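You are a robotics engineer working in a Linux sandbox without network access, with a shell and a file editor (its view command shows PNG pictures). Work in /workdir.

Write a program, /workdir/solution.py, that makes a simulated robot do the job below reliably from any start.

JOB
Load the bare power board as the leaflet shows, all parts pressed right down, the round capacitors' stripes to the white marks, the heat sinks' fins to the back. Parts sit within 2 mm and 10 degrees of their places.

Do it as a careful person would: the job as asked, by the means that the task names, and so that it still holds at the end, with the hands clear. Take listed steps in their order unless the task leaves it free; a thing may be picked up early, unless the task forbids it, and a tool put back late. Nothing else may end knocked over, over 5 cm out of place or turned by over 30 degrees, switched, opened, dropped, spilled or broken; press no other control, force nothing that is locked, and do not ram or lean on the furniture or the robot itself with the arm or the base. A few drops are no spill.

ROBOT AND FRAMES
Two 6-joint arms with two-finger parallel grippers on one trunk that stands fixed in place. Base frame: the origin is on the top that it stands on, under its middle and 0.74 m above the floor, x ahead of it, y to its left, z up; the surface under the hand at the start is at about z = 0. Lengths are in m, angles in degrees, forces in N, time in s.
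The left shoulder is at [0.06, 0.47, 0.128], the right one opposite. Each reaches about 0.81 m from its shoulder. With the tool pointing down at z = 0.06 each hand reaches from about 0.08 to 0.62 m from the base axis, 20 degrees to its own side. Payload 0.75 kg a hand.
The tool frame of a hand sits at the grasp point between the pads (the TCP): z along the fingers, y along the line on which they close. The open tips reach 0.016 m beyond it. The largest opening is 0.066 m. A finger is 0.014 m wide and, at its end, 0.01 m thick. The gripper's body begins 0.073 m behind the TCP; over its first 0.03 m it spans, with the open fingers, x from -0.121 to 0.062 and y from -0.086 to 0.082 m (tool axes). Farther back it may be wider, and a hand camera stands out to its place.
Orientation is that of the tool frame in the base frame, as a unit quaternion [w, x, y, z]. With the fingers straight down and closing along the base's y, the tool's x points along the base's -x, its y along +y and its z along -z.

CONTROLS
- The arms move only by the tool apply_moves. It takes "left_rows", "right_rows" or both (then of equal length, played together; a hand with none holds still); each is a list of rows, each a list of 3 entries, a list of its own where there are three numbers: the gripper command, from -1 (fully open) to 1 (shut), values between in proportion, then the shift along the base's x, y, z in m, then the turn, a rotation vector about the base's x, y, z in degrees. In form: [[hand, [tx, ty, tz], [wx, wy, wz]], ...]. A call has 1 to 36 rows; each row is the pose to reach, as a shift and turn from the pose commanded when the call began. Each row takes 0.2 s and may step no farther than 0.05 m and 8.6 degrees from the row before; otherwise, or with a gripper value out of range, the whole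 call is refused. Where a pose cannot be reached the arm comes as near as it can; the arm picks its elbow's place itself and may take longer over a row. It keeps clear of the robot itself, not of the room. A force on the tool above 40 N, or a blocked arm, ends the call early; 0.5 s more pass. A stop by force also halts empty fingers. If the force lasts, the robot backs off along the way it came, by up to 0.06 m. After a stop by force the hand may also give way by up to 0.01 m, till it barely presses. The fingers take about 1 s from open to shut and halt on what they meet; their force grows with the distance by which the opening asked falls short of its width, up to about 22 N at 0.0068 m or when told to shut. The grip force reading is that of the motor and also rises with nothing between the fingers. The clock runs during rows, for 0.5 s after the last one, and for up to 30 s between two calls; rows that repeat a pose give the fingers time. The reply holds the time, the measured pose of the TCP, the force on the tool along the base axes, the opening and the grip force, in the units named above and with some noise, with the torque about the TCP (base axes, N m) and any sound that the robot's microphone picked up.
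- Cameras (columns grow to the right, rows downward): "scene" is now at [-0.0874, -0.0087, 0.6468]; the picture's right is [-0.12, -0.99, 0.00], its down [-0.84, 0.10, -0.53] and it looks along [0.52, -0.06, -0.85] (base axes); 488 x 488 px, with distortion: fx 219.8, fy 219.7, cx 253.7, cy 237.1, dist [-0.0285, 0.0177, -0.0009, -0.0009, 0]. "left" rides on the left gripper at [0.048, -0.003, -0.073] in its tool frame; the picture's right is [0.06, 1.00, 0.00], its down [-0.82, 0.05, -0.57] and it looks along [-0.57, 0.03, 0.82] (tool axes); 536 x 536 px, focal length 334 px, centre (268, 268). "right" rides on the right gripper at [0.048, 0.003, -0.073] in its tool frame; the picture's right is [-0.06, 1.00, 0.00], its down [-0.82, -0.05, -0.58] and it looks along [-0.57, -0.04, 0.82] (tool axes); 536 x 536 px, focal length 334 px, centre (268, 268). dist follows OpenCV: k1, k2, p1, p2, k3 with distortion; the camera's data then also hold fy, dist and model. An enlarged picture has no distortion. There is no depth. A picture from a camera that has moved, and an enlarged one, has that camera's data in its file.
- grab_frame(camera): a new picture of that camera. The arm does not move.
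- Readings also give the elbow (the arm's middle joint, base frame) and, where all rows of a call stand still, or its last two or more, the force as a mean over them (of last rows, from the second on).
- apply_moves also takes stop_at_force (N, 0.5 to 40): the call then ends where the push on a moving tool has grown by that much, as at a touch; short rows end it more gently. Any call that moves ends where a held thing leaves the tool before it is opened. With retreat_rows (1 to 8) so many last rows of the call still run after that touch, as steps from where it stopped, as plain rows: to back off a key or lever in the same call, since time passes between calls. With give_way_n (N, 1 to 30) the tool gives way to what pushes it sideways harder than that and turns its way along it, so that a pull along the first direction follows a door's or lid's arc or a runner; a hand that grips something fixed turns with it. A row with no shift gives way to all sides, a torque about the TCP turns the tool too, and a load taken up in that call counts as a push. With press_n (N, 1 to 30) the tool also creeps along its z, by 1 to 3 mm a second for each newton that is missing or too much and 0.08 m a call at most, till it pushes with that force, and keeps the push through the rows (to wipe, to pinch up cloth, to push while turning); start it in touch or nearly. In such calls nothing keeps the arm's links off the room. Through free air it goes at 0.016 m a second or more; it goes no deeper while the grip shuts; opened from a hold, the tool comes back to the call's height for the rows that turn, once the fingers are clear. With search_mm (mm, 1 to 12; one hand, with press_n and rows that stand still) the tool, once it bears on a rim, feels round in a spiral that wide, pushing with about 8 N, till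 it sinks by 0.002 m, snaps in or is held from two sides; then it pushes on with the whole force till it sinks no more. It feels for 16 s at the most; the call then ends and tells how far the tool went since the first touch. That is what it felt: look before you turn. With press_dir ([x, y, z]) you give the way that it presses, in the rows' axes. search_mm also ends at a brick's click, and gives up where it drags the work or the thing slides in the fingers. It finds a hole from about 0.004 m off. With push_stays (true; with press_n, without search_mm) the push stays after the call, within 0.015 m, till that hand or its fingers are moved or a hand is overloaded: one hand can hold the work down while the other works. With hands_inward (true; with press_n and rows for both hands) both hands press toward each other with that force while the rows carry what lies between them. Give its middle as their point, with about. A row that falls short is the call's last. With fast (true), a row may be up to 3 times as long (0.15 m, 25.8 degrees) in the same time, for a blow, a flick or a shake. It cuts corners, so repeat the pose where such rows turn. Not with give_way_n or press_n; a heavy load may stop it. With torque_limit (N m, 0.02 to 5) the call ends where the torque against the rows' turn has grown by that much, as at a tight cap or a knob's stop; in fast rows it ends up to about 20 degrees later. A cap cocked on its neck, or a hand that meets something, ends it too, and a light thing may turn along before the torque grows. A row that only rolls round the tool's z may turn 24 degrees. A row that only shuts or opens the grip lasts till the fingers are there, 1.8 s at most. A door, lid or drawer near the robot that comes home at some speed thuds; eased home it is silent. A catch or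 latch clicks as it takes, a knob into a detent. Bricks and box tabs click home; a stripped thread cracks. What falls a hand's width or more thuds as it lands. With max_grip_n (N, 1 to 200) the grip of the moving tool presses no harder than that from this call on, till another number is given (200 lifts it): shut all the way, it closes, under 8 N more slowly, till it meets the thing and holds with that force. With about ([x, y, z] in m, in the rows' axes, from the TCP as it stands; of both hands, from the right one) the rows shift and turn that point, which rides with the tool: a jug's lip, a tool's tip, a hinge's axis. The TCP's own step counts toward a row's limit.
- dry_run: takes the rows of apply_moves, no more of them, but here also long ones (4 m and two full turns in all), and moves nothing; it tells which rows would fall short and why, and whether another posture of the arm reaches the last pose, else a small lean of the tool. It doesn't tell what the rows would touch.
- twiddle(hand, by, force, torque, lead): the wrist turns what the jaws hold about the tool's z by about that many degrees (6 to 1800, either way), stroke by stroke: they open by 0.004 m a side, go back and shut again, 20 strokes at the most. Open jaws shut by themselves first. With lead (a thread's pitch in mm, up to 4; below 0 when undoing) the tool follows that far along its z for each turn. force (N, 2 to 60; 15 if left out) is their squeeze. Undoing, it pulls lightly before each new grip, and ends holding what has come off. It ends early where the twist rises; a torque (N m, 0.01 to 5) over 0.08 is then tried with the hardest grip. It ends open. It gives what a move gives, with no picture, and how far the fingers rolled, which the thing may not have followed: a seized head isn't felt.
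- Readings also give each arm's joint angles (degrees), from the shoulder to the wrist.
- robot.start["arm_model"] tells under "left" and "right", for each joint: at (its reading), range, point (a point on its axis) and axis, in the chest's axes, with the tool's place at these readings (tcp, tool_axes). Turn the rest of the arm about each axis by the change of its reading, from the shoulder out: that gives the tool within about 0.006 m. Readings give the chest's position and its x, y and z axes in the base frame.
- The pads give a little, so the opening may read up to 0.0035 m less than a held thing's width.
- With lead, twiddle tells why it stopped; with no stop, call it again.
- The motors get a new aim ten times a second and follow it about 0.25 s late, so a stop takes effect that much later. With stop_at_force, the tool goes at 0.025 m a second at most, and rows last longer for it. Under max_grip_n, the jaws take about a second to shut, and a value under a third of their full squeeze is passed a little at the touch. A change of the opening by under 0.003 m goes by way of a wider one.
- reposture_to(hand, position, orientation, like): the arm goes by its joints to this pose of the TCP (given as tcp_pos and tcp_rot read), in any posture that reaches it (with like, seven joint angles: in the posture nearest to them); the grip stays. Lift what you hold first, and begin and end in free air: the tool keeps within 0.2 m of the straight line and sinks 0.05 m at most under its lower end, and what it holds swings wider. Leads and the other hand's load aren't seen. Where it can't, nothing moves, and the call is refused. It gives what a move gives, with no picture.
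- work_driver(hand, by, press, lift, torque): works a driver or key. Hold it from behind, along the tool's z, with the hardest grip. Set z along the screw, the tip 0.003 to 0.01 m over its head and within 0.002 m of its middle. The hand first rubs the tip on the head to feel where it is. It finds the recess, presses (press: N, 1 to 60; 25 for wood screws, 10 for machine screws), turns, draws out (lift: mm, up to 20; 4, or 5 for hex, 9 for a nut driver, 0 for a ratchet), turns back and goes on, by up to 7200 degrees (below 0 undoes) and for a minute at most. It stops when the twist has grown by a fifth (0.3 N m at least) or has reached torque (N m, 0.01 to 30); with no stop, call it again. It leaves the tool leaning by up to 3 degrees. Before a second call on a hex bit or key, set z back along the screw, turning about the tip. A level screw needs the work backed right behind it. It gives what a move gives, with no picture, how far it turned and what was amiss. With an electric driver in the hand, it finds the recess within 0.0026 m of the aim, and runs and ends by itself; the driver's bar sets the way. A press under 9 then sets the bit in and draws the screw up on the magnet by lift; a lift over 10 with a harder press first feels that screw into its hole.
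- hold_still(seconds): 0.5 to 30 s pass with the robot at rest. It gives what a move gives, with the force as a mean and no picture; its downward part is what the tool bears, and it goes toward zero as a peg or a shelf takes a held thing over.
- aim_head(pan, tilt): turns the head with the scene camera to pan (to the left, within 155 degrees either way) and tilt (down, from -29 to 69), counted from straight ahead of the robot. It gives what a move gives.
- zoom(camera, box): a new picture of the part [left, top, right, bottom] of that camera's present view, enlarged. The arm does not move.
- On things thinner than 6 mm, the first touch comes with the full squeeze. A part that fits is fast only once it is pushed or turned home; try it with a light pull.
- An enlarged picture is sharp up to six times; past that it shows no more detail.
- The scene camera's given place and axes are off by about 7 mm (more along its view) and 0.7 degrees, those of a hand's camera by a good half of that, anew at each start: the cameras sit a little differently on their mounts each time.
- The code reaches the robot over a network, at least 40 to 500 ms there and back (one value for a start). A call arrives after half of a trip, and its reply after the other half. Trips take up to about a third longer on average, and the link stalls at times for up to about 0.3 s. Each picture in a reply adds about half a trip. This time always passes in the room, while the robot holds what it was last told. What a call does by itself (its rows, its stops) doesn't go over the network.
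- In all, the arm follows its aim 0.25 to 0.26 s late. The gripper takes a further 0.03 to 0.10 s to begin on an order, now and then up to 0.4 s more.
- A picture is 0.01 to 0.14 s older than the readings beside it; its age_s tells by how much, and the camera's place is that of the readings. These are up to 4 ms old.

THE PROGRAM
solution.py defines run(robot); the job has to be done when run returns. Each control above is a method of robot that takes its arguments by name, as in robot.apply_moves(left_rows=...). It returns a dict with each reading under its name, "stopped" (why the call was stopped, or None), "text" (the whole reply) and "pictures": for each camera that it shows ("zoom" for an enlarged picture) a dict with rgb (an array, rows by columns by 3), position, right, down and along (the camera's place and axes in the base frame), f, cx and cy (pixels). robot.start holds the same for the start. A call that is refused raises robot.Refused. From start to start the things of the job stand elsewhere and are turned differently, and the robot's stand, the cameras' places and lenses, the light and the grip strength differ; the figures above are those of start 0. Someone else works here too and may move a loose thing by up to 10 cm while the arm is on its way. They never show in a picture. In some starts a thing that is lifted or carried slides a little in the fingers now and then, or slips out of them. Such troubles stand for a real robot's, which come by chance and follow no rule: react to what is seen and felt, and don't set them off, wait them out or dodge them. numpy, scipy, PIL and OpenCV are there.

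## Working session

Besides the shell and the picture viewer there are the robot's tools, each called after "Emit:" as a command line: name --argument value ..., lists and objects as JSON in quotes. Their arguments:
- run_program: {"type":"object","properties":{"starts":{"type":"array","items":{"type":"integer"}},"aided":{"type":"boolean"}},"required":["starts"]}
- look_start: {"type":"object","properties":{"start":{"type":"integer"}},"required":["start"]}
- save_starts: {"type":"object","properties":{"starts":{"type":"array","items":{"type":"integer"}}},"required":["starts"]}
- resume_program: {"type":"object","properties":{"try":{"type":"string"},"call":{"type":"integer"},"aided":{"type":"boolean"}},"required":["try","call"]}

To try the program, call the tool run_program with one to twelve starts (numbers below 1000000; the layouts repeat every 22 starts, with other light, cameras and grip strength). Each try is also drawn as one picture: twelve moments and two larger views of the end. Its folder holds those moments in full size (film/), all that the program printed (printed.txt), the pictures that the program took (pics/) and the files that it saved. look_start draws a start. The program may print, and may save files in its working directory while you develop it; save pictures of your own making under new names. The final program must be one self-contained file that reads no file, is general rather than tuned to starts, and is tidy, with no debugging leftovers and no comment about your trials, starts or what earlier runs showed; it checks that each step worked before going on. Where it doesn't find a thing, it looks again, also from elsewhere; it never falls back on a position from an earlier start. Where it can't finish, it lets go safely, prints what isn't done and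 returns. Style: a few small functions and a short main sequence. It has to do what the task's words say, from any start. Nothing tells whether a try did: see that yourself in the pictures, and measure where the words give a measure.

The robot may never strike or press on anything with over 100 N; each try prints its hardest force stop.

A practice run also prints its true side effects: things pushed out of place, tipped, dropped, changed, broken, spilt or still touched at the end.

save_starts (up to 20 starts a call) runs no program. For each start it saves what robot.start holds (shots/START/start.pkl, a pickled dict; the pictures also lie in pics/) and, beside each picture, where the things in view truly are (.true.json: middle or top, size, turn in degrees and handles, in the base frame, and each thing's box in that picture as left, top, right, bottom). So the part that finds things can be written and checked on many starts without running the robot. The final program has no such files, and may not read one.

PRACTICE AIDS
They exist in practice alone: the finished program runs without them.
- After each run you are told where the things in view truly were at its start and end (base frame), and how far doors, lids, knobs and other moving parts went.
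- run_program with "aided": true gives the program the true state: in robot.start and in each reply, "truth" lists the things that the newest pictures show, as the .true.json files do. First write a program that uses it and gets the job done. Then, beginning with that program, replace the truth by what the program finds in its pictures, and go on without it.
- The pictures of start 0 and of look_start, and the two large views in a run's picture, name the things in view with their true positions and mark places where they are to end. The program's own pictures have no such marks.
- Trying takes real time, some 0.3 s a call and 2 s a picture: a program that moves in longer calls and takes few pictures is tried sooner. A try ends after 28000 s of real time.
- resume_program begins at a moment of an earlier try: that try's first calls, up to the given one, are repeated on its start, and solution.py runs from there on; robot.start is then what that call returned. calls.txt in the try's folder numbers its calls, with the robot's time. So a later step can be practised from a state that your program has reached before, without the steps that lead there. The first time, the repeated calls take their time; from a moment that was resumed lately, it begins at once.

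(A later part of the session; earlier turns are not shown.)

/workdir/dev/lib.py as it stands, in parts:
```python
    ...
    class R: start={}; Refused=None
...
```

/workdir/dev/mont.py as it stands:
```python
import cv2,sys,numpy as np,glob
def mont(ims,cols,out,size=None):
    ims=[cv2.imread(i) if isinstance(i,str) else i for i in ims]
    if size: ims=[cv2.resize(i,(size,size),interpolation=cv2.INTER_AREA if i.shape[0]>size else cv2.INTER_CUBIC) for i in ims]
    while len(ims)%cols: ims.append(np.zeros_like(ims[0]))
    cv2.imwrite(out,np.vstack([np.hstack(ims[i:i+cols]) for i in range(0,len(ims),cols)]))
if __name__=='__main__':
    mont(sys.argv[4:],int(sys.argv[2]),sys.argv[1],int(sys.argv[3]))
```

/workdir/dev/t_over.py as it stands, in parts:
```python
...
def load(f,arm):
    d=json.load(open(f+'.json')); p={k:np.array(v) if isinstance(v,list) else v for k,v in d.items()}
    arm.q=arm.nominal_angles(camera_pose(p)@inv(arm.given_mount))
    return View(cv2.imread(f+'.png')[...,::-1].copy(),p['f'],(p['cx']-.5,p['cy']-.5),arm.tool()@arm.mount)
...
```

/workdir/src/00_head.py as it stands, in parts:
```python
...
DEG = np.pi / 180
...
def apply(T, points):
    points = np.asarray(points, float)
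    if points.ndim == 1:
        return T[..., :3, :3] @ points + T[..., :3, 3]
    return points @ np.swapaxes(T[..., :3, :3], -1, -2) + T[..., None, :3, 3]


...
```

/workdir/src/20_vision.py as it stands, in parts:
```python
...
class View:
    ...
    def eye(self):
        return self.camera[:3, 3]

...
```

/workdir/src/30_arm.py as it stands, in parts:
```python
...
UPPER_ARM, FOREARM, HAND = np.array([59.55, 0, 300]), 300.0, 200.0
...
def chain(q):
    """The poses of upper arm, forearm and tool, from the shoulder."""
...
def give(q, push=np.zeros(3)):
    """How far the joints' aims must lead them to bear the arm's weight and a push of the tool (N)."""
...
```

```bash
cd /workdir; cat > dev/t_joint.py <<'E'
from lib import *
rows=[]
for s in (0,6,2):
    L=pickle.load(open(f'/workdir/runs/018_start{s}/moves.pkl','rb'))
    for m in L:
        m['s']=s; rows.append(m)
for j in range(6):
    print('joint',j)
    for s in (0,6,2):
      for arm in ('left','right'):
        ms=[m for m in rows if m['s']==s and m['arm']==arm and m['tag']not in('push','wait')]
        res=np.array([(m['aims'][-1]-give(m['q1'])-m['q1'])[j] for m in ms])/DEG
        g=np.array([give(m['q1'])[j] for m in ms])/DEG
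        mv=np.array([(m['q1']-m['q0'])[j] for m in ms])/DEG
        k=abs(mv)>0.35
        sg=np.sign(mv)
        A=np.c_[sg,sg*(abs(g)-abs(g[k]).mean()),g-g[k].mean(),np.ones(len(g))][k]
        if j in(0,):A=A[:,[0,3]]
        x=np.linalg.lstsq(A,res[k],rcond=None)[0]
        print('  ',s,arm,k.sum(),'fric, fric/give, give, off',x,'sd %.2f'%(res[k]-A@x).std(),'give %.2f±%.2f'%(g.mean(),g.std()))
E
cd dev; python3 t_joint.py
```

```text
joint 0
   0 left 60 fric, fric/give, give, off [0.14 0.01] sd 0.12 give 0.00±0.00
   0 right 53 fric, fric/give, give, off [0.18 0.04] sd 0.12 give 0.00±0.00
   6 left 51 fric, fric/give, give, off [ 0.17 -0.08] sd 0.20 give 0.00±0.00
   6 right 50 fric, fric/give, give, off [0.14 0.04] sd 0.14 give 0.00±0.00
   2 left 48 fric, fric/give, give, off [0.19 0.02] sd 0.11 give 0.00±0.00
   2 right 52 fric, fric/give, give, off [0.17 0.14] sd 0.15 give 0.00±0.00
joint 1
   0 left 70 fric, fric/give, give, off [ 0.42  0.29 -0.21 -0.07] sd 0.12 give -0.38±0.09
   0 right 75 fric, fric/give, give, off [ 0.53  0.6   0.   -0.1 ] sd 0.13 give -0.52±0.16
   6 left 75 fric, fric/give, give, off [ 0.43  0.48  0.18 -0.06] sd 0.13 give -0.41±0.14
   6 right 73 fric, fric/give, give, off [ 0.46  0.79  0.06 -0.06] sd 0.17 give -0.39±0.16
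   2 left 74 fric, fric/give, give, off [ 0.46  0.56 -0.02 -0.05] sd 0.11 give -0.50±0.16
   2 right 60 fric, fric/give, give, off [ 0.49  0.55 -0.02 -0.06] sd 0.12 give -0.46±0.18
joint 2
   0 left 54 fric, fric/give, give, off [ 0.42  0.73 -0.07  0.1 ] sd 0.13 give -0.48±0.06
   0 right 49 fric, fric/give, give, off [ 0.46  0.38 -0.46  0.02] sd 0.13 give -0.45±0.04
   6 left 62 fric, fric/give, give, off [ 0.42  0.85 -0.29  0.  ] sd 0.18 give -0.45±0.06
   6 right 54 fric, fric/give, give, off [ 0.42  0.16 -1.06  0.1 ] sd 0.15 give -0.45±0.06
   2 left 37 fric, fric/give, give, off [ 0.47 -0.14 -0.12  0.07] sd 0.14 give -0.47±0.07
   2 right 50 fric, fric/give, give, off [ 0.43  0.42 -0.6  -0.01] sd 0.13 give -0.46±0.05
joint 3
   0 left 48 fric, fric/give, give, off [ 0.1   0.41 -0.16  0.06] sd 0.31 give -0.31±0.17
   0 right 44 fric, fric/give, give, off [ 0.14 -0.21 -0.55 -0.07] sd 0.26 give 0.31±0.18
   6 left 43 fric, fric/give, give, off [ 0.19  0.31 -0.03  0.11] sd 0.17 give -0.34±0.26
   6 right 45 fric, fric/give, give, off [ 0.12 -0.13 -0.29 -0.01] sd 0.26 give 0.24±0.33
   2 left 44 fric, fric/give, give, off [ 0.13  0.42 -0.16  0.16] sd 0.19 give -0.33±0.20
   2 right 40 fric, fric/give, give, off [ 0.15  0.3  -0.14 -0.19] sd 0.20 give 0.31±0.20
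joint 4
   0 left 66 fric, fric/give, give, off [ 0.19  0.02 -0.43 -0.06] sd 0.19 give 0.07±0.19
   0 right 58 fric, fric/give, give, off [ 0.2  -0.07 -0.71 -0.23] sd 0.17 give 0.24±0.17
   6 left 61 fric, fric/give, give, off [ 0.24  0.07 -0.77 -0.16] sd 0.22 give 0.20±0.20
   6 right 61 fric, fric/give, give, off [ 0.17 -0.07 -0.51 -0.23] sd 0.17 give 0.21±0.19
   2 left 55 fric, fric/give, give, off [ 0.2   0.11 -0.5  -0.12] sd 0.16 give 0.11±0.19
   2 right 55 fric, fric/give, give, off [ 0.23  0.2  -0.64 -0.15] sd 0.17 give 0.16±0.19
joint 5
   0 left 55 fric, fric/give, give, off [0.06 0.84 0.58 0.01] sd 0.31 give 0.05±0.06
   0 right 52 fric, fric/give, give, off [ 0.04 -0.08  1.24  0.05] sd 0.25 give -0.03±0.06
   6 left 47 fric, fric/give, give, off [ 0.17  0.17 -0.37 -0.08] sd 0.22 give 0.02±0.06
   6 right 52 fric, fric/give, give, off [ 0.13 -0.29 -0.75  0.03] sd 0.32 give 0.06±0.06
   2 left 45 fric, fric/give, give, off [ 0.1   0.92 -0.84  0.02] sd 0.24 give 0.02±0.06
   2 right 49 fric, fric/give, give, off [0.14 0.08 0.63 0.12] sd 0.27 give 0.03±0.06
```

```bash
cd /workdir; cat > dev/t_joint2.py <<'E'
from lib import *
rows=[]
for s in (0,6,2):
    L=pickle.load(open(f'/workdir/runs/018_start{s}/moves.pkl','rb')); g={'left':0,'right':0}
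    for m in L:
        m['s']=s
        if m['tag']=='step0': g[m['arm']]+=1
        m['g']=(s,m['arm'],g[m['arm']]+(m['tag']=='travel')); rows.append(m)
ms=[m for m in rows if m['tag']not in('push','wait')]
Q=np.array([m['q1'] for m in ms]); A=np.array([m['aims'][-1] for m in ms]); MV=Q-np.array([m['q0'] for m in ms]); K=abs(MV)>0.35*DEG
def gv(q,p):
    def energy(angles):
        _, fore, tool = chain(angles)
        weights = p[0] * fore[..., 2, 3] + p[1] * apply(fore, FOREARM * X)[..., 2]
        return weights + 9.3 * apply(tool, (p[2], p[3], p[4]))[..., 2]
    return np.array([0.14,.13,.13,p[5],p[6],p[7]])*DEG/1000* (energy(q[..., None, :] + 1e-5 * np.eye(6)) - energy(q[..., None, :])) / 1e-5
def model(p):
    g=gv(Q,p); return g+np.sign(MV)*(p[8:14]*DEG+np.array([0,1,1,0,0,0])*p[14]*abs(g)+np.array([0,0,0,1,1,1])*p[15]*abs(g))
p0=np.r_[8.8,3.7,-15,0,-125,1,.9,1,.16,.2,.2,.15,.15,.15,.5,.2]
sp=np.r_[3,2,20,5,30,.3,.3,.3,np.ones(8)]
r=least_squares(lambda p:np.r_[((A-Q-model(p))/DEG/np.array([.13,.13,.13,.25,.2,.25]))[K],(p-p0)/sp],p0,loss='soft_l1')
print(r.x); R=(A-Q-model(r.x))/DEG
for j in range(6):
    G={}
    for m,k,v in zip(ms,K[:,j],R[:,j]):
        if k: G.setdefault(m['g'],[]).append(v)
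    w=np.concatenate([(np.array(v)-np.mean(v))*np.sqrt(len(v)/(len(v)-1)) for v in G.values() if len(v)>1])
    print(j,'sd %.2f within %.2f'%(R[K[:,j],j].std(),w.std()),'by start',[ '%.2f'%R[K[:,j]&np.array([m['s']==s and m['arm']==a for m in ms]),j].mean() for s in (0,6,2) for a in ('left','right')])
# sequence of wrist residuals
for g in list({m['g'] for m in ms})[:4]:
    print(g)
    for m in rows:
        if m['g']==g: print('  %7s'%m['tag'],'aim-give-q',(m['aims'][-1]-gv(m['q1'],r.x)-m['q1'])/DEG,'moved',(m['q1']-m['q0'])/DEG, 'daim',(m['aims'][-1]-m['a0'])/DEG)
E
cd dev; python3 t_joint2.py
```

```text
[   8.32    4.21  -14.81    0.19 -118.08    0.67    0.22    1.06    0.18    0.23    0.2     0.11    0.22    0.09    0.51    0.11]
0 sd 0.16 within 0.13 by start ['0.02', '0.04', '-0.08', '0.03', '0.01', '0.14']
1 sd 0.14 within 0.13 by start ['-0.05', '-0.08', '-0.04', '-0.04', '-0.03', '-0.04']
2 sd 0.16 within 0.15 by start ['0.11', '0.04', '0.02', '0.12', '0.10', '0.01']
3 sd 0.25 within 0.24 by start ['-0.03', '0.01', '-0.03', '0.08', '0.04', '-0.08']
4 sd 0.19 within 0.19 by start ['0.00', '-0.04', '-0.03', '-0.06', '-0.04', '-0.04']
5 sd 0.29 within 0.28 by start ['-0.00', '0.06', '-0.07', '0.02', '0.02', '0.11']
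(0, 'left', 1)
   travel aim-give-q [-0.01 -0.77  0.9  -0.57 -0.6   0.19] moved [  9.24 -55.32  85.97 -56.74 -72.97 137.81] daim [  9.24 -55.44  86.54 -57.68 -73.26 137.98]
    step0 aim-give-q [-0.3   0.56 -0.58  0.31 -0.24 -0.37] moved [-3.69  7.18 -1.07 -7.03 -6.02  6.12] daim [-3.99  8.42 -2.53 -6.11 -5.64  5.56]
    step1 aim-give-q [-0.28  0.4  -0.38  0.32 -0.18 -0.45] moved [-0.38  0.93 -0.44 -0.79 -0.58  0.8 ] daim [-0.36  0.75 -0.25 -0.78 -0.52  0.72]
    step2 aim-give-q [-0.07  0.48 -0.51  0.48  0.05 -0.45] moved [-1.41  2.61 -0.83 -3.07 -1.93  2.68] daim [-1.2   2.65 -0.95 -2.9  -1.69  2.68]
    step3 aim-give-q [ 0.03 -0.43 -0.3  -0.81  0.37  1.04] moved [-0.03 -0.66 -0.2   1.65  0.04 -1.79] daim [ 0.07 -1.56 -0.    0.36  0.36 -0.3 ]
     wait aim-give-q [ 0.03 -0.4  -0.21 -1.06  0.37  1.09] moved [-0.   -0.02 -0.1   0.24  0.   -0.05] daim [0. 0. 0. 0. 0. 0.]
    step4 aim-give-q [-0.34  0.55  0.08  0.16 -0.14 -0.64] moved [ 0.04  0.36 -0.06 -0.75  0.41  1.02] daim [-0.34  1.31  0.23  0.46 -0.09 -0.71]
    step5 aim-give-q [-0.08 -0.07 -0.   -0.28 -0.24  0.21] moved [ 0.84  0.09  0.03 -0.41  0.8   0.51] daim [ 1.1  -0.52 -0.06 -0.86  0.71  1.36]
    step6 aim-give-q [ 0.3  -0.46 -0.31 -0.93  0.38  1.2 ] moved [ 0.91 -0.4  -0.17  0.56  0.55 -0.32] daim [ 1.29 -0.79 -0.47 -0.08  1.16  0.66]
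    step7 aim-give-q [-0.28  0.12  0.56  0.19 -0.6  -0.37] moved [-1.75 -0.1   0.37 -0.66 -1.28 -0.2 ] daim [-2.32  0.48  1.23  0.47 -2.26 -1.77]
(6, 'right', 1)
   travel aim-give-q [-0.29 -0.06  0.66  0.44 -0.1  -0.57] moved [ -49.59  -22.44   76.87   78.17  -34.86 -170.41] daim [ -49.9   -22.12   77.63   79.1   -34.79 -170.97]
    step0 aim-give-q [-0.12 -0.04 -0.36 -0.27 -0.04  0.31] moved [ 14.53   6.48   0.32  11.53 -11.7   -4.89] daim [ 14.7    6.42  -0.68  10.76 -11.63  -4.01]
    step1 aim-give-q [ 0.21 -0.49  0.09  0.33 -0.26 -0.09] moved [ 1.12 -0.45 -0.07  0.68 -0.84 -0.26] daim [ 1.45 -0.9   0.37  1.28 -1.06 -0.66]
    step2 aim-give-q [ 0.19  0.37 -0.45  0.06 -0.1  -0.31] moved [ 4.86  3.2  -0.38  4.91 -3.54 -2.34] daim [ 4.83  4.02 -0.91  4.61 -3.37 -2.56]
    step3 aim-give-q [ 0.02 -0.63 -0.16 -0.16  0.06 -0.07] moved [ 0.17 -0.56 -0.28 -0.14 -0.16 -0.24] daim [-0.   -1.56  0.   -0.36  0.    0.  ]
     wait aim-give-q [-0.08 -0.59 -0.14 -0.45  0.05  0.29] moved [ 0.1  -0.04 -0.02  0.29  0.01 -0.37] daim [0. 0. 0. 0. 0. 0.]
    step4 aim-give-q [-0.14 -0.7   0.63 -0.26  0.17  0.61] moved [-0.26 -0.98  0.38 -0.74  0.14  0.81] daim [-0.32 -1.08  1.15 -0.54  0.25  1.12]
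    step5 aim-give-q [ 0.6  -0.18 -0.31  0.18 -0.51  0.45] moved [ 0.01  1.52 -0.58 -0.05  0.01  0.45] daim [ 0.75  2.02 -1.51  0.38 -0.66  0.29]
    step6 aim-give-q [ 0.31 -0.01  0.53  0.4  -0.28  0.16] moved [ 0.08  1.42  0.19  1.03  0.11 -2.19] daim [-0.21  1.59  1.03  1.24  0.34 -2.48]
    step7 aim-give-q [-0.05 -0.3   0.37 -0.11  0.26  0.01] moved [-0.46 -2.43  0.19 -1.04  0.05  1.81] daim [-0.82 -2.7   0.02 -1.54  0.58  1.66]
(6, 'left', 3)
   travel aim-give-q [-0.18 -0.21 -0.62  0.24  0.19 -0.31] moved [ -14.83   -6.05  -10.48   43.07    1.63 -152.44] daim [ -14.91   -6.91  -11.01   43.58    1.93 -152.62]
   travel aim-give-q [-0.19 -0.35 -0.49  0.15  0.18 -0.35] moved [ -13.99   -4.99  -10.19   40.76    1.45 -143.02] daim [ -14.     -5.09  -10.08   41.06    1.45 -143.16]
    step0 aim-give-q [ 0.08  0.55  0.48  0.01 -0.16 -0.13] moved [ 0.59  0.31  7.09  0.3  -7.   -0.21] daim [ 0.86  1.23  8.07  0.16 -7.34  0.  ]
    step1 aim-give-q [ 0.13 -0.47  0.56 -0.33 -0.38 -0.02] moved [ 0.03 -0.53  0.67  0.01 -0.55  0.02] daim [ 0.08 -1.54  0.75 -0.34 -0.77  0.13]
    step2 aim-give-q [ 0.05  0.24  0.58 -0.16 -0.35 -0.26] moved [ 0.36  0.99  2.55 -0.08 -2.75  0.26] daim [ 0.28  1.7   2.57  0.09 -2.71  0.02]
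    step3 aim-give-q [ 0.02 -0.52  0.45  0.05 -0.03 -0.1 ] moved [-0.02 -0.8   0.13 -0.01 -0.32 -0.32] daim [-0.05 -1.56 -0.    0.2   0.   -0.16]
     wait aim-give-q [ 0.01 -0.51  0.42  0.05 -0.01 -0.21] moved [ 0.01 -0.02  0.04  0.   -0.02  0.11] daim [0. 0. 0. 0. 0. 0.]
    step4 aim-give-q [ 0.3   0.4   0.04 -0.03  0.19  0.33] moved [ 0.03  0.51 -0.03  0.08  0.32  0.04] daim [ 0.33  1.41 -0.4  -0.    0.52  0.57]
    step5 aim-give-q [ 0.1  -0.54 -0.45 -0.07  0.37 -0.02] moved [ 0.14 -0.37 -0.63  0.11  0.29  0.34] daim [-0.06 -1.31 -1.12  0.08  0.47 -0.01]
    step6 aim-give-q [ 0.22 -0.38  0.49  0.04  0.28  0.07] moved [ 0.31 -1.86  0.57  0.    0.99  0.41] daim [ 0.42 -1.67  1.5   0.12  0.9   0.5 ]
    step7 aim-give-q [-0.07  0.44 -0.32 -0.19 -0.35  0.02] moved [-0.25  2.57 -0.27 -0.09 -1.2  -0.75] daim [-0.53  3.36 -1.07 -0.33 -1.82 -0.81]
(0, 'left', 4)
   travel aim-give-q [-0.23 -0.48  0.76 -0.34 -0.3  -0.43] moved [  -4.9    -4.15   23.07  -58.72  -16.39 -130.04] daim [  -5.17   -4.83   24.18  -59.18  -16.44 -130.28]
    step0 aim-give-q [-0.04  0.36  0.46 -0.29  0.1   0.34] moved [-9.71  5.87  0.76 -6.54 -9.94  2.78] daim [-9.51  6.65  0.48 -6.43 -9.53  3.54]
    step1 aim-give-q [-0.36  0.2   0.07 -0.24 -0.44  0.03] moved [-0.63  0.8  -0.05 -0.87 -0.37  0.81] daim [-0.95  0.63 -0.44 -0.81 -0.92  0.5 ]
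    step2 aim-give-q [-0.33  0.3  -0.2  -0.52 -0.42  0.52] moved [-3.24  2.22 -0.27 -2.75 -3.04  1.45] daim [-3.2   2.3  -0.53 -3.01 -3.02  1.94]
    step3 aim-give-q [-0.03 -0.41  0.52 -0.28 -0.14  0.15] moved [-0.3  -0.86  0.05 -0.24 -0.28  0.37] daim [-0.   -1.56  0.76  0.    0.    0.  ]
     wait aim-give-q [ 0.04 -0.32  0.52 -0.32 -0.14  0.09] moved [-0.07 -0.08  0.    0.04  0.    0.05] daim [0. 0. 0. 0. 0. 0.]
    step4 aim-give-q [-0.05  0.45  0.58 -0.44  0.03  0.12] moved [-0.8   1.22  1.08 -1.63 -1.14  1.84] daim [-0.9   1.98  1.15 -1.74 -0.97  1.86]
    step5 aim-give-q [ 0.17 -0.36 -0.34  0.4   0.27 -0.21] moved [ 0.73 -1.3  -1.71  1.93  1.17 -2.94] daim [ 0.96 -2.1  -2.64  2.75  1.4  -3.27]
    step6 aim-give-q [-0.07  0.51  0.4  -0.23 -0.14  0.22] moved [-1.3   0.8   0.57 -0.89 -1.18  0.43] daim [-1.54  1.66  1.32 -1.52 -1.59  0.86]
    step7 aim-give-q [ 0.33 -0.16  0.15  0.75  0.44 -0.3 ] moved [ 1.63  0.18  0.41 -0.14  1.19  1.45] daim [ 2.03 -0.49  0.17  0.84  1.77  0.93]
```

```bash
cd /workdir; cat >> dev/t_joint2.py <<'E'
print('-----')
def predict(m,p):
    q=m['q0'].copy()
    for a in m['aims']:
        g=gv(q if abs(a-q).max()<.05 else a,p); f=p[8:14]*DEG+np.array([0,1,1,0,0,0])*p[14]*abs(g)
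        d=a-g-q; q=q+d-np.clip(d,-f,f)
    return q
for tag in ('travel','step0','step1','step2','step3','wait','step4','step5','step6','step7'):
    mm=[m for m in rows if m['tag']==tag]
    E=np.array([chain(m['q1'])[2][:3,3]-chain(predict(m,r.x))[2][:3,3] for m in mm])
    print(tag,'rms',np.sqrt((E**2).mean(0)),'mean',E.mean(0))
# does the residual depend on the size of the aim step?
for j in range(3):
    D=np.array([(m['aims'][-1]-m['a0'])[j] for m in ms])/DEG
    for lo,hi in ((0,.5),(.5,1),(1,2),(2,4),(4,10),(10,400)):
        k=(abs(D)>lo)&(abs(D)<hi)&(abs(MV[:,j])>.1*DEG)&(np.sign(D)==np.sign(MV[:,j]))
        if k.any(): print(j,lo,hi,k.sum(),'%.2f %.2f'%((R[k,j]*np.sign(D[k])).mean(),R[k,j].std()))
print(np.corrcoef(R[K[:,:3].all(1)].T))
E
cd dev; python3 t_joint2.py | sed -n '/-----/,$p'
```

```text
-----
travel rms [0.74 0.49 0.93] mean [ 0.42 -0.09  0.39]
step0 rms [0.54 0.5  0.61] mean [ 0.33 -0.13 -0.06]
step1 rms [0.49 0.52 0.64] mean [ 0.18 -0.1  -0.14]
step2 rms [0.46 0.58 0.61] mean [ 0.12 -0.15  0.03]
step3 rms [0.58 0.42 0.66] mean [ 0.4  -0.03 -0.1 ]
wait rms [0.35 0.3  0.51] mean [ 0.17 -0.01 -0.05]
step4 rms [0.57 0.41 0.64] mean [ 0.19 -0.06  0.14]
step5 rms [0.66 0.44 0.76] mean [ 0.32 -0.08 -0.01]
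step6 rms [0.59 0.53 0.62] mean [ 0.29 -0.12  0.08]
step7 rms [0.63 0.6  0.76] mean [0.32 0.01 0.16]
0 0 0.5 69 -0.04 0.15
0 0.5 1 99 0.01 0.13
0 1 2 76 0.03 0.20
0 2 4 39 0.02 0.14
0 4 10 47 0.01 0.12
0 10 400 50 -0.03 0.17
1 0 0.5 11 0.06 0.13
1 0.5 1 37 -0.05 0.18
1 1 2 215 0.04 0.14
1 2 4 117 -0.01 0.15
1 4 10 34 -0.06 0.14
1 10 400 43 0.01 0.16
2 0 0.5 59 -0.09 0.19
2 0.5 1 81 -0.01 0.14
2 1 2 117 0.00 0.14
2 2 4 52 0.06 0.16
2 4 10 34 0.03 0.10
2 10 400 44 -0.04 0.17
[[ 1.   -0.03  0.02 -0.05  0.04  0.38]
 [-0.03  1.   -0.37  0.13  0.47 -0.12]
 [ 0.02 -0.37  1.    0.07 -0.39 -0.02]
 [-0.05  0.13  0.07  1.    0.09 -0.61]
 [ 0.04  0.47 -0.39  0.09  1.   -0.08]
 [ 0.38 -0.12 -0.02 -0.61 -0.08  1.  ]]
```

```bash
cd /workdir; tail -n 14 runs/018_start0/log.txt; tail -n 14 runs/018_start6/log.txt; cat dev/exp7.py; cat dev/t_plan.py
```

```text
aim z 58 (329.5 -86.1 55.5)(0.2 -179.9 0.5) (1.0 1.1 3.6) None
aim z 53 (329.2 -86.0 53.4)(0.2 -179.9 0.5) (0.2 1.4 11.8) None
aim z 48 (329.2 -86.0 53.3)(-0.2 179.9 -0.1) (-0.7 -1.9 17.9) None
aim z 43 (329.2 -85.9 53.3)(-0.2 179.8 0.2) (-3.6 -4.8 23.2) None
aim z 38 (329.2 -85.9 53.2)(-0.1 179.6 0.6) (-6.2 -7.3 31.1) None
aim z 33 (330.0 -87.9 53.7)(0.3 179.8 0.2) (-2.0 -1.3 -0.5) stopped in row 2 (right hand): the force on the tool passed its limit at 45 N (the readings are from after the stop); the commanded pose is now the measured one
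relax (330.0 -87.8 53.7)(0.3 179.8 0.2) (-1.3 -1.8 -0.1)
press 15 2.3999999999999773 (331.8 -85.0 53.3)(0.2 178.9 2.1) (-2.0 -3.6 14.0) None ['left_mean force: [-0.53, 0.38, -0.4]', 'right_mean force: [-2.09, -3.06, 14.75]']
after (331.8 -85.0 53.3)(0.2 178.9 2.1) (-2.1 -4.0 14.1)
press 30 2.5 (331.8 -84.5 53.2)(0.2 178.5 3.0) (-6.1 -8.5 29.6) None ['left_mean force: [-0.5, 0.3, -0.38]', 'right_mean force: [-5.81, -8.04, 30.34]']
after (331.8 -84.3 53.2)(0.2 178.5 3.0) (-5.6 -9.1 29.3)
up 30 (329.5 -88.8 57.2)(0.2 179.7 0.1) (-2.6 -6.0 -2.0)
up 60 (329.2 -89.1 77.4)(-0.2 -179.6 1.3) (0.2 1.2 -5.0)
resync (-0.0 -0.0 -0.0 -0.0 -0.2 -0.0)
8 7 left(1.6 -0.2 2.5) right(-0.7 0.2 -0.3)
aim z 58 (328.9 -185.2 56.7)(0.3 -179.6 0.3) (-1.0 0.4 3.0) None
aim z 53 (329.0 -185.2 54.6)(0.3 -179.6 0.3) (0.1 -0.3 12.5) None
aim z 48 (328.9 -185.1 54.5)(0.3 -179.7 0.0) (-2.7 -4.4 20.6) None
aim z 43 (328.9 -185.0 54.3)(0.3 -179.9 -0.3) (-7.1 -6.7 31.7) None
aim z 38 (329.0 -186.5 55.0)(-0.4 180.0 0.2) (-0.3 -0.4 1.4) stopped in row 2 (right hand): the force on the tool passed its limit at 46 N (the readings are from after the stop); the commanded pose is now the measured one
relax (329.0 -186.4 55.0)(-0.4 180.0 0.2) (-0.3 -0.5 1.1)
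press 15 2.1999999999999886 (330.1 -184.5 54.5)(-0.5 179.4 1.3) (-5.2 -5.3 12.7) None ['left_mean force: [-0.17, 0.14, 0.64]', 'right_mean force: [-4.38, -5.14, 16.38]']
after (330.1 -184.5 54.5)(-0.5 179.4 1.3) (-5.2 -6.2 12.6)
press 30 1.3000000000000114 (330.2 -184.7 54.6)(-0.5 179.3 1.5) (-0.7 -1.5 5.0) stopped in row 4 (right hand): the force on the tool passed its limit at 46 N (the readings are from after the stop); the commanded pose is now the measured one ['left_mean force: [-0.27, -0.3, 0.26]', 'right_mean force: [-6.69, -7.16, 24.86]']
after (330.2 -184.8 54.7)(-0.5 179.3 1.5) (-0.1 -1.1 3.2)
up 30 (329.3 -186.9 74.7)(0.5 -179.9 -0.2) (0.4 0.5 -5.8)
up 60 (330.2 -186.1 105.1)(0.4 -179.9 -0.2) (-0.1 0.3 -5.2)
resync (0.0 -0.1 -0.0 0.0 -0.0 -0.1)
import sys,re
def said(rig):
    t=[l for l in rig.heard.split('\n') if not re.match(r'(left|right)_(tcp|cont|wrist|grip|joint|elbow)|chest|head pan|time:',l)]; rig.heard=''; return t
def shots(rig,bench,tag,sights):
    arm=rig.arms[1]; c=apply(bench.board,(-58,-69,5))
    for k,s in enumerate(sights):
        try:
            s=unit(bench.board[:3,:3]@np.array(s,float))
            visit(rig,arm,c,(120,140),[s],bench.no_go); check_board(rig,bench,arm)
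            v=rig.look(arm,c,60); pickle.dump((pk(v.moved(inv(bench.board)))),open(f'{tag}{k}.pkl','wb')); cv2.imwrite(f'{tag}{k}.png',v.rgb[...,::-1])
        except Trouble as e: print('shot',k,e)
def get(rig,bench,slot):
    ways=Ways(rig,bench,slot); part=[p for p in bench.loose if p.name==slot.name][0]
    examine(rig,bench,part); cost,arm,hold=plan_pick(rig,bench,part,ways); pick(rig,bench,part,arm,hold)
    for _ in range(3):
        plan=plan_handover(rig,bench,arm,ways)
        if plan is None: break
        hand_over(rig,bench,arm,*plan); arm=rig.other(arm)
    return arm
def put(rig,bench,arm,slot,entry,off,mode):
    note('checkpoint',rig,bench)
    twin = twins(arm.load.shape)[seating_costs(bench, arm, present_hold(arm), slot)[:, 0].argmin()]
    def above(h): return shift(h*Z+off)@bench.seat(slot)@twin@inv(arm.load.pose)
    def show(tag): note(tag,inv(bench.seat(slot))@carried(arm).pose@inv(twin),arm.force,arm.width,said(rig))
    bring(rig,arm,arm.solve(above(48)),bench.no_go); check_board(rig,bench,arm); inspect(rig,arm)
    rig.step(arm,above(entry+5)); rig.settle(arm,above(entry+1.5),(0.5,0.5,1.3),5); show('above')
    if mode=='push':
        rig.step(arm,above(entry-1),-6*Z); show('down'); inspect(rig,arm)
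        for f in (12,18,24,30):
            try: rig.step(arm,shift(-Z)@arm.tool(),-f*Z)
            except Trouble as e: print(e)
            show('push %d'%f); inspect(rig,arm)
    else:
        rig.step(arm,above(entry-1),-6*Z); show('down'); inspect(rig,arm)
        st=rig.send({arm:[arm.aim]*2},press_n=20,search_mm=4,press_dir=[0,0,-1]); print('stopped',st); show('searched'); inspect(rig,arm); show('after')
    note('checkpoint',rig,bench)
    part=carried(arm); opening=present_hold(arm).spans[0]+5
    rig.grip(arm,0); show('relaxed')
    arm.load=None; rig.grip(arm,opening); note('opened',arm.force,said(rig)); rig.step(arm,arm.tool()@shift(-STANDOFF*Z))
    T=arm.nominal(arm.q+give(arm.q)); t=ROBOT[0].t
    r=rig.robot.reposture_to(hand=arm.name,position=(T[:3,3]/1000).tolist(),orientation=Rotation.from_matrix(T[:3,:3]).as_quat()[[3,0,1,2]].tolist(),like=ROBOT[0].last[arm.name+'_joint angles'])
    q=arm.q; arm.read(r); arm.aim=T; arm.checks[:]=6; note('reposture',ROBOT[0].t-t,(arm.q-q)/DEG,r['stopped'])
    note('seated',inv(bench.seat(slot))@seen_again(rig,arm,part).pose@inv(twin)); bench.filled.append(slot)
def run(robot):
    sys.stdout=open('log.txt','w',buffering=1)
    rig,bench=resume_from(robot,'014_start6',286); ROBOT[0].n=38
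    for a in rig.arms: a.read(robot.start); a.guess_aim()
    bench.loose=[p for p in bench.loose if 100<p.middle[0]<600 and -650<p.middle[1]<300 and norm(p.middle[:2]-(250,-223))>10]
    print([(p.name,p.middle) for p in bench.loose])
    shots(rig,bench,'clips',[(0,0.05,-1),(0,1,-1),(1,0,-1.1),(-1,0.4,-1.1)])
    for i,entry,off,mode in ((0,7,0*X,'push'),(1,10,0*X,'push'),(2,5,2*X,'search'),(3,5,-2.5*Y,'search')):
        try:
            arm=get(rig,bench,SLOTS[i]); put(rig,bench,arm,SLOTS[i],entry,off,mode)
            if i<2: shots(rig,bench,'after%d_'%i,[(0,1,-1),(1,0,-1.1)])
        except Exception:
            traceback.print_exc(file=sys.stdout)
            for a in rig.arms:
                if a.load: set_down(rig,bench,a)
    note('checkpoint',rig,bench)
from lib import *
exec(open('harness.py').read())
board,st=pickle.load(open('../runs/011_start0/cal.pkl','rb')); rig=restore_rig(None,st); L,R=rig.arms
print(len(hand_points(0)),len(PALM_POINTS))
b=Bench(board); rng=np.random.default_rng(int(sys.argv[1]))
def desc(h): 
    G=h.poses[0]; return f"close{G[:3,1].round(1)} app{G[:3,2].round(1)} pad{apply(G,PAD).round(0)} w{h.widths[0]:.0f}".replace(' 0. ','0').replace('  ',' ')
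for slot in SLOTS:
    t=time.process_time(); sh=SHAPES[slot.name]; w=Ways(rig,b,slot); t1=time.process_time()-t
    Rr=spin(2,rng.uniform(0,7))@spin(0,rng.choice([90,90,-90,180])*DEG); T=pose(Rr,(rng.uniform(230,450),-85+rng.choice([-1,1])*rng.uniform(220,380),0)); T[2,3]=15-apply(T,sh.corners)[:,2].min()
    p=Part(slot.name,T); b.loose=[p]; t=time.process_time(); c,arm,h=plan_pick(rig,b,p,w); t2=time.process_time()-t
    print(slot.name,len(w.holds),[len(w.seating[a]) for a in rig.arms],'up',T[2,:3].round(0),'%.1f'%c,'t %.1f %.1f'%(t1,t2))
    b.loose=[]
    for k in range(3):
        if arm is None: break
        print('    ',arm.name,desc(h),end=' ')
        arm.load=Part(slot.name,inv(h.poses[0])); arm.width=h.widths[0]-2; o=rig.other(arm); ph=present_hold(arm)
        d=w.direct(arm,ph)
        if len(d): print('seat %.1f'%d.costs[0]); arm.load=None; break
        t=time.process_time(); n=passable(w.seating[o],ph,5)
        if not len(n) or n.costs[0]>c: n=(n|passable(w.between(o),ph,5)).dearer(0)
        m=plan_meeting(rig,b,arm,n[:1]); print('%.1f'%n.costs[0],None if m is None else (apply(arm.tool(m[0]),TIP).round().tolist(),(m[0][3:]/DEG).round().tolist(),(m[1][3:]/DEG).round().tolist()),'t %.1f'%(time.process_time()-t))
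        arm.load=None; arm,h=o,n[:1]
    b.filled.append(slot)
```

```bash
cd /workdir; cat runs/017_start6/log.txt 2>/dev/null | cut -c1-220 | head -120; ls runs/017_start6 runs/017_start6/dbg | head -120
```

```text
[('fuse cover', array([ 147.34, -100.18,    7.17])), ('ring choke', array([ 178.79, -367.92,   10.11])), ('output capacitor', array([ 224.14, -351.85,   15.2 ])), ('mains capacitor', array([ 447.16, -339.5 ,   26.96])), 
40 80 print 579.63 0.97 (-0.2 0.0 0.1)(-0.0 0.0 -0.0)
43 84 print 460.57 0.85 (0.3 0.1 -0.4)(-0.1 0.1 0.0)
46 88 print 472.17 0.92 (-0.0 -0.3 0.1)(-0.1 0.1 -0.0)
shot 3 no viewpoint is in reach
51 99 examine fuse 70 0.76 at (104.9 -237.4 3.2) moved (0.4 0.2 -0.7) (49.9 99.2 0.5)
53 103 again fuse 39 0.78 at (105.0 -237.5 2.9) moved (0.1 -0.0 -0.4) (-0.1 0.2 0.9)
57 108 pinch fuse 5.50 5.80 (-0.3 0.9 0.8)(0.0 -0.4 0.0)
59 110 inspect fuse 28 0.71 at (3.5 0.3 14.7) moved (0.5 0.3 0.3) (-0.1 0.3 0.1)
59 110 checkpoint ==== filled 0 loose 19 cpu 8
61 112 print 168.99 0.96 (-0.2 0.3 -0.0)(-0.0 0.0 0.0)
62 112 inspect fuse 33 0.80 at (3.7 0.3 14.0) moved (0.2 0.0 -0.7) (-0.0 0.4 0.1)
66 116 above (-0.4 -0.1 8.2)(-0.2 0.1 -0.1) (-3.7 -4.8 0.1) 5.50 ["right joints allow a turn about the tool's z of: [90.0, -260.0]", "right joints allow a turn about the tool's z of: [90.0, -250.0]", "right joints allow 
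67 118 down (0.8 -1.0 4.9)(-0.2 -0.3 -0.2) (0.9 1.7 10.4) 5.50 ["right joints allow a turn about the tool's z of: [200.0, -140.0]"]
68 118 inspect fuse 32 0.81 at (3.8 0.3 13.4) moved (0.1 0.0 -0.6) (-0.1 0.4 0.2)
69 119 push 12 (0.9 -1.1 5.4)(-0.2 -0.7 -0.4) (0.6 1.8 16.9) 5.50 ["right joints allow a turn about the tool's z of: [200.0, -140.0]"]
70 119 inspect fuse 32 0.81 at (4.0 0.4 13.1) moved (0.1 0.0 -0.4) (-0.1 0.6 0.0)
71 120 push 18 (1.0 -1.2 5.7)(-0.4 -1.2 -0.2) (0.1 1.9 20.4) 5.50 ["right joints allow a turn about the tool's z of: [200.0, -140.0]"]
72 120 inspect fuse 32 0.81 at (4.1 0.4 12.9) moved (0.1 0.0 -0.2) (-0.1 0.3 0.0)
73 121 push 24 (1.1 -1.1 5.8)(-0.7 -1.3 -0.2) (-1.6 -0.3 21.4) 5.50 ["right joints allow a turn about the tool's z of: [200.0, -140.0]"]
74 121 inspect fuse 32 0.81 at (4.1 0.4 12.8) moved (0.0 0.0 -0.1) (-0.1 0.1 0.0)
75 122 push 30 (1.0 -1.1 5.9)(-0.8 -1.4 -0.3) (-2.6 -3.7 22.5) 5.50 ["right joints allow a turn about the tool's z of: [200.0, -140.0]"]
76 122 inspect fuse 32 0.81 at (3.8 0.3 13.5) moved (-0.3 -0.0 0.7) (-0.1 -1.8 -0.1)
76 122 checkpoint ==== filled 0 loose 19 cpu 9
77 123 relaxed (1.1 -0.9 5.7)(-0.9 0.4 -0.2) (-0.4 -2.6 -1.1) 5.50 ["right joints allow a turn about the tool's z of: [200.0, -140.0]"]
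78 124 opened (-1.3 -0.5 -1.4) ["right joints allow a turn about the tool's z of: [200.0, -140.0]"]
80 127 reposture 0.80 (0.0 0.0 -0.0 0.1 0.0 -0.2) None
81 127 again fuse 35 0.77 at (277.2 -132.6 47.9) moved (0.1 -0.2 -0.6) (-0.1 0.0 -0.0)
81 127 seated (1.6 0.1 4.9)(-0.9 0.4 -0.2)
83 130 print 633.62 0.93 (-0.1 0.0 -0.2)(-0.1 0.1 -0.1)
86 136 print 472.46 0.93 (0.2 -0.2 -0.1)(-0.1 0.1 -0.0)
91 145 examine fuse cover 200 0.75 at (147.6 -100.6 7.6) moved (0.0 -0.2 -0.1) (-0.9 0.1 -0.2)
93 152 again fuse cover 102 0.80 at (148.1 -100.8 7.2) moved (0.5 -0.2 -0.4) (-0.5 0.3 -0.2)
99 158 pinch fuse cover 14.40 15.00 (0.3 0.7 -1.0)(-0.1 0.1 -0.4)
101 160 inspect fuse cover 71 0.72 at (3.3 0.5 14.5) moved (-0.4 0.5 1.8) (1.1 -1.0 0.6)
105 174 inspect fuse cover 72 0.75 at (3.3 0.4 14.6) moved (-0.0 -0.0 0.1) (0.4 0.1 -0.2)
106 174 again fuse cover 79 0.79 at (260.6 244.0 217.4) moved (0.3 0.5 2.5) (-0.0 0.6 -0.4)
113 183 pinch fuse cover 0.00 39.00 (2.4 0.7 5.8)(0.4 -0.5 0.2)
Traceback (most recent call last):
  File "solution.py", line 2088, in run
    arm=get(rig,bench,SLOTS[i]); put(rig,bench,arm,SLOTS[i],entry,off,mode)
  File "solution.py", line 2053, in get
    hand_over(rig,bench,arm,*plan); arm=rig.other(arm)
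    ~~~~~~~~~^^^^^^^^^^^^^^^^^^^^^
  File "solution.py", line 1801, in hand_over
    taker.load = pinch(rig, taker, giver.load.name, goal(), hold)
                 ~~~~~^^^^^^^^^^^^^^^^^^^^^^^^^^^^^^^^^^^^^^^^^^^
  File "solution.py", line 1763, in pinch
    raise Trouble(f"the fingers missed the {name}")
<run_path>.Trouble: the fingers missed the fuse cover
122 206 examine output header 125 0.79 at (297.2 -625.6 12.3) moved (-0.3 0.4 0.8) (0.7 1.4 -0.5)
124 214 again output header 71 0.85 at (297.4 -625.3 12.3) moved (0.2 0.2 0.0) (0.1 -0.1 -0.0)
129 219 pinch output header 27.20 28.00 (-0.1 -1.9 0.5)(0.4 -0.4 0.1)
131 221 inspect output header 48 0.75 at (6.3 0.2 13.9) moved (-0.8 0.2 -0.1) (-0.3 1.2 0.1)
134 226 inspect output header 65 0.84 at (6.5 0.4 13.5) moved (0.2 0.1 -0.4) (-0.2 -1.4 -0.2)
135 226 again output header 59 0.86 at (341.2 -157.1 130.0) moved (-0.3 0.4 0.0) (-0.5 -0.3 0.2)
142 234 pinch output header 9.30 10.00 (1.2 1.4 -0.4)(-1.1 -0.1 0.1)
145 237 inspect output header 54 0.87 at (4.3 0.3 12.1) moved (-0.3 0.3 0.4) (0.7 -0.5 -0.2)
148 244 inspect output header 44 0.83 at (4.2 0.4 12.4) moved (-0.1 0.1 0.2) (-0.4 -0.3 0.1)
149 244 again output header 59 0.78 at (259.8 -233.4 214.9) moved (-0.2 0.1 -0.1) (-0.1 -0.2 0.0)
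156 252 pinch output header 27.40 28.00 (-2.8 -1.5 1.3)(0.1 -0.3 -0.2)
159 255 inspect output header 41 0.67 at (-0.8 0.3 15.4) moved (-1.4 0.3 -0.4) (0.7 -25.7 -0.2)
159 255 checkpoint ==== filled 1 loose 18 cpu 28
161 263 print 246.85 0.98 (0.0 0.4 0.1)(-0.0 -0.0 -0.1)
162 263 inspect output header 35 0.58 at (0.8 0.2 17.6) moved (1.6 -0.1 2.2) (-0.2 19.0 0.1)
168 269 above (0.9 2.6 6.6)(0.1 0.0 -0.1) (0.0 -0.1 0.4) 27.40 ["right joints allow a turn about the tool's z of: [200.0, -140.0]", "right joints allow a turn about the tool's z of: [140.0, -210.0]", "right joints allow 
169 270 down (0.9 2.1 3.5)(-0.2 -0.2 -0.1) (-2.3 -0.9 16.8) 27.50 ["right joints allow a turn about the tool's z of: [300.0, -40.0]"]
170 270 inspect output header 76 0.82 at (1.5 0.3 17.9) moved (0.7 0.0 0.3) (-0.5 6.9 0.1)
stopped None
171 287 searched (0.9 3.3 2.2)(7.6 -0.7 -1.1) (3.1 -4.5 10.8) 27.40 ['left_mean force: [2.75, -0.81, 0.38]', 'right_mean force: [0.14, -1.39, 10.85]', "right joints allow a turn about the tool's z of: [300.0, -40.0]", 't
172 287 inspect output header 65 0.79 at (1.3 -0.1 16.8) moved (-0.2 -0.3 -1.1) (-0.9 -0.6 -0.8)
172 287 after (-0.5 4.0 3.7)(6.9 -1.8 -0.1) (3.1 -4.5 10.8) 27.40 ['']
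172 287 checkpoint ==== filled 1 loose 18 cpu 29
173 288 relaxed (-0.7 1.0 2.9)(6.8 -1.9 -0.0) (0.5 -5.9 9.4) 27.40 ["right joints allow a turn about the tool's z of: [300.0, -40.0]"]
174 290 opened (-1.2 -0.6 2.0) ["right joints allow a turn about the tool's z of: [300.0, -40.0]"]
176 292 reposture 0.80 (0.0 0.0 -0.1 -0.0 0.0 0.0) None
177 292 again output header 0 0.36 at (276.5 -286.2 47.9) moved (-2.9 0.1 0.3) (-0.1 0.2 -0.3)
177 292 seated (-0.6 1.1 3.9)(6.7 -1.8 -0.3)
181 301 examine mains header 135 0.81 at (403.4 285.4 5.6) moved (-0.2 -0.1 0.3) (-129.9 122.8 3.4)
183 309 again mains header 67 0.86 at (403.8 285.5 5.8) moved (0.3 0.1 0.1) (-0.1 0.4 0.2)
190 317 pinch mains header 15.30 16.00 (1.2 -0.3 1.2)(0.0 0.4 0.1)
192 318 inspect mains header 50 0.83 at (0.4 0.4 15.1) moved (-0.3 0.4 0.3) (0.8 4.2 0.0)
195 324 inspect mains header 53 0.84 at (0.7 0.5 14.6) moved (0.3 0.1 -0.4) (-0.1 -4.5 -0.0)
196 324 again mains header 42 0.70 at (340.0 157.3 127.5) moved (-0.1 -0.5 -0.4) (-0.0 0.4 0.2)
202 331 pinch mains header 0.00 10.00 (1.9 0.0 8.8)(-0.7 -0.4 -0.4)
Traceback (most recent call last):
  File "solution.py", line 2088, in run
    arm=get(rig,bench,SLOTS[i]); put(rig,bench,arm,SLOTS[i],entry,off,mode)
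  File "solution.py", line 2053, in get
    hand_over(rig,bench,arm,*plan); arm=rig.other(arm)
    ~~~~~~~~~^^^^^^^^^^^^^^^^^^^^^
  File "solution.py", line 1801, in hand_over
    taker.load = pinch(rig, taker, giver.load.name, goal(), hold)
                 ~~~~~^^^^^^^^^^^^^^^^^^^^^^^^^^^^^^^^^^^^^^^^^^^
  File "solution.py", line 1763, in pinch
    raise Trouble(f"the fingers missed the {name}")
<run_path>.Trouble: the fingers missed the mains header
207 344 checkpoint ==== filled 2 loose 18 cpu 35
runs/017_start6:
after0_0.pkl
after0_0.png
after0_1.pkl
after0_1.png
calls.txt
ck
clips0.pkl
clips0.png
clips1.pkl
clips1.png
clips2.pkl
clips2.png
dbg
film
film.png
log.txt
pics
printed.txt
solution.py

runs/017_start6/dbg:
0001_examine.jpg
0001_examine.pkl
0002_examine.jpg
0002_examine.pkl
0003_again.jpg
0003_again.pkl
0004_inspect.jpg
0004_inspect.pkl
0005_inspect.jpg
0005_inspect.pkl
0006_inspect.jpg
0006_inspect.pkl
0007_inspect.jpg
0007_inspect.pkl
0008_inspect.jpg
0008_inspect.pkl
0009_inspect.jpg
0009_inspect.pkl
0010_inspect.jpg
0010_inspect.pkl
0011_again.jpg
0011_again.pkl
0012_examine.jpg
0012_examine.pkl
0013_examine.jpg
0013_examine.pkl
0014_again.jpg
0014_again.pkl
0015_inspect.jpg
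0015_inspect.pkl
0016_inspect.jpg
0016_inspect.pkl
0017_again.jpg
0017_again.pkl
0018_examine.jpg
0018_examine.pkl
0019_examine.jpg
0019_examine.pkl
0020_again.jpg
0020_again.pkl
0021_inspect.jpg
0021_inspect.pkl
0022_inspect.jpg
0022_inspect.pkl
0023_again.jpg
0023_again.pkl
0024_inspect.jpg
0024_inspect.pkl
0025_inspect.jpg
0025_inspect.pkl
0026_again.jpg
0026_again.pkl
0027_inspect.jpg
0027_inspect.pkl
0028_inspect.jpg
0028_inspect.pkl
0029_inspect.jpg
0029_inspect.pkl
0030_inspect.jpg
0030_inspect.pkl
0031_again.jpg
0031_again.pkl
0032_examine.jpg
0032_examine.pkl
0033_examine.jpg
0033_examine.pkl
0034_again.jpg
0034_again.pkl
0035_inspect.jpg
0035_inspect.pkl
0036_inspect.jpg
0036_inspect.pkl
0037_again.jpg
0037_again.pkl
```

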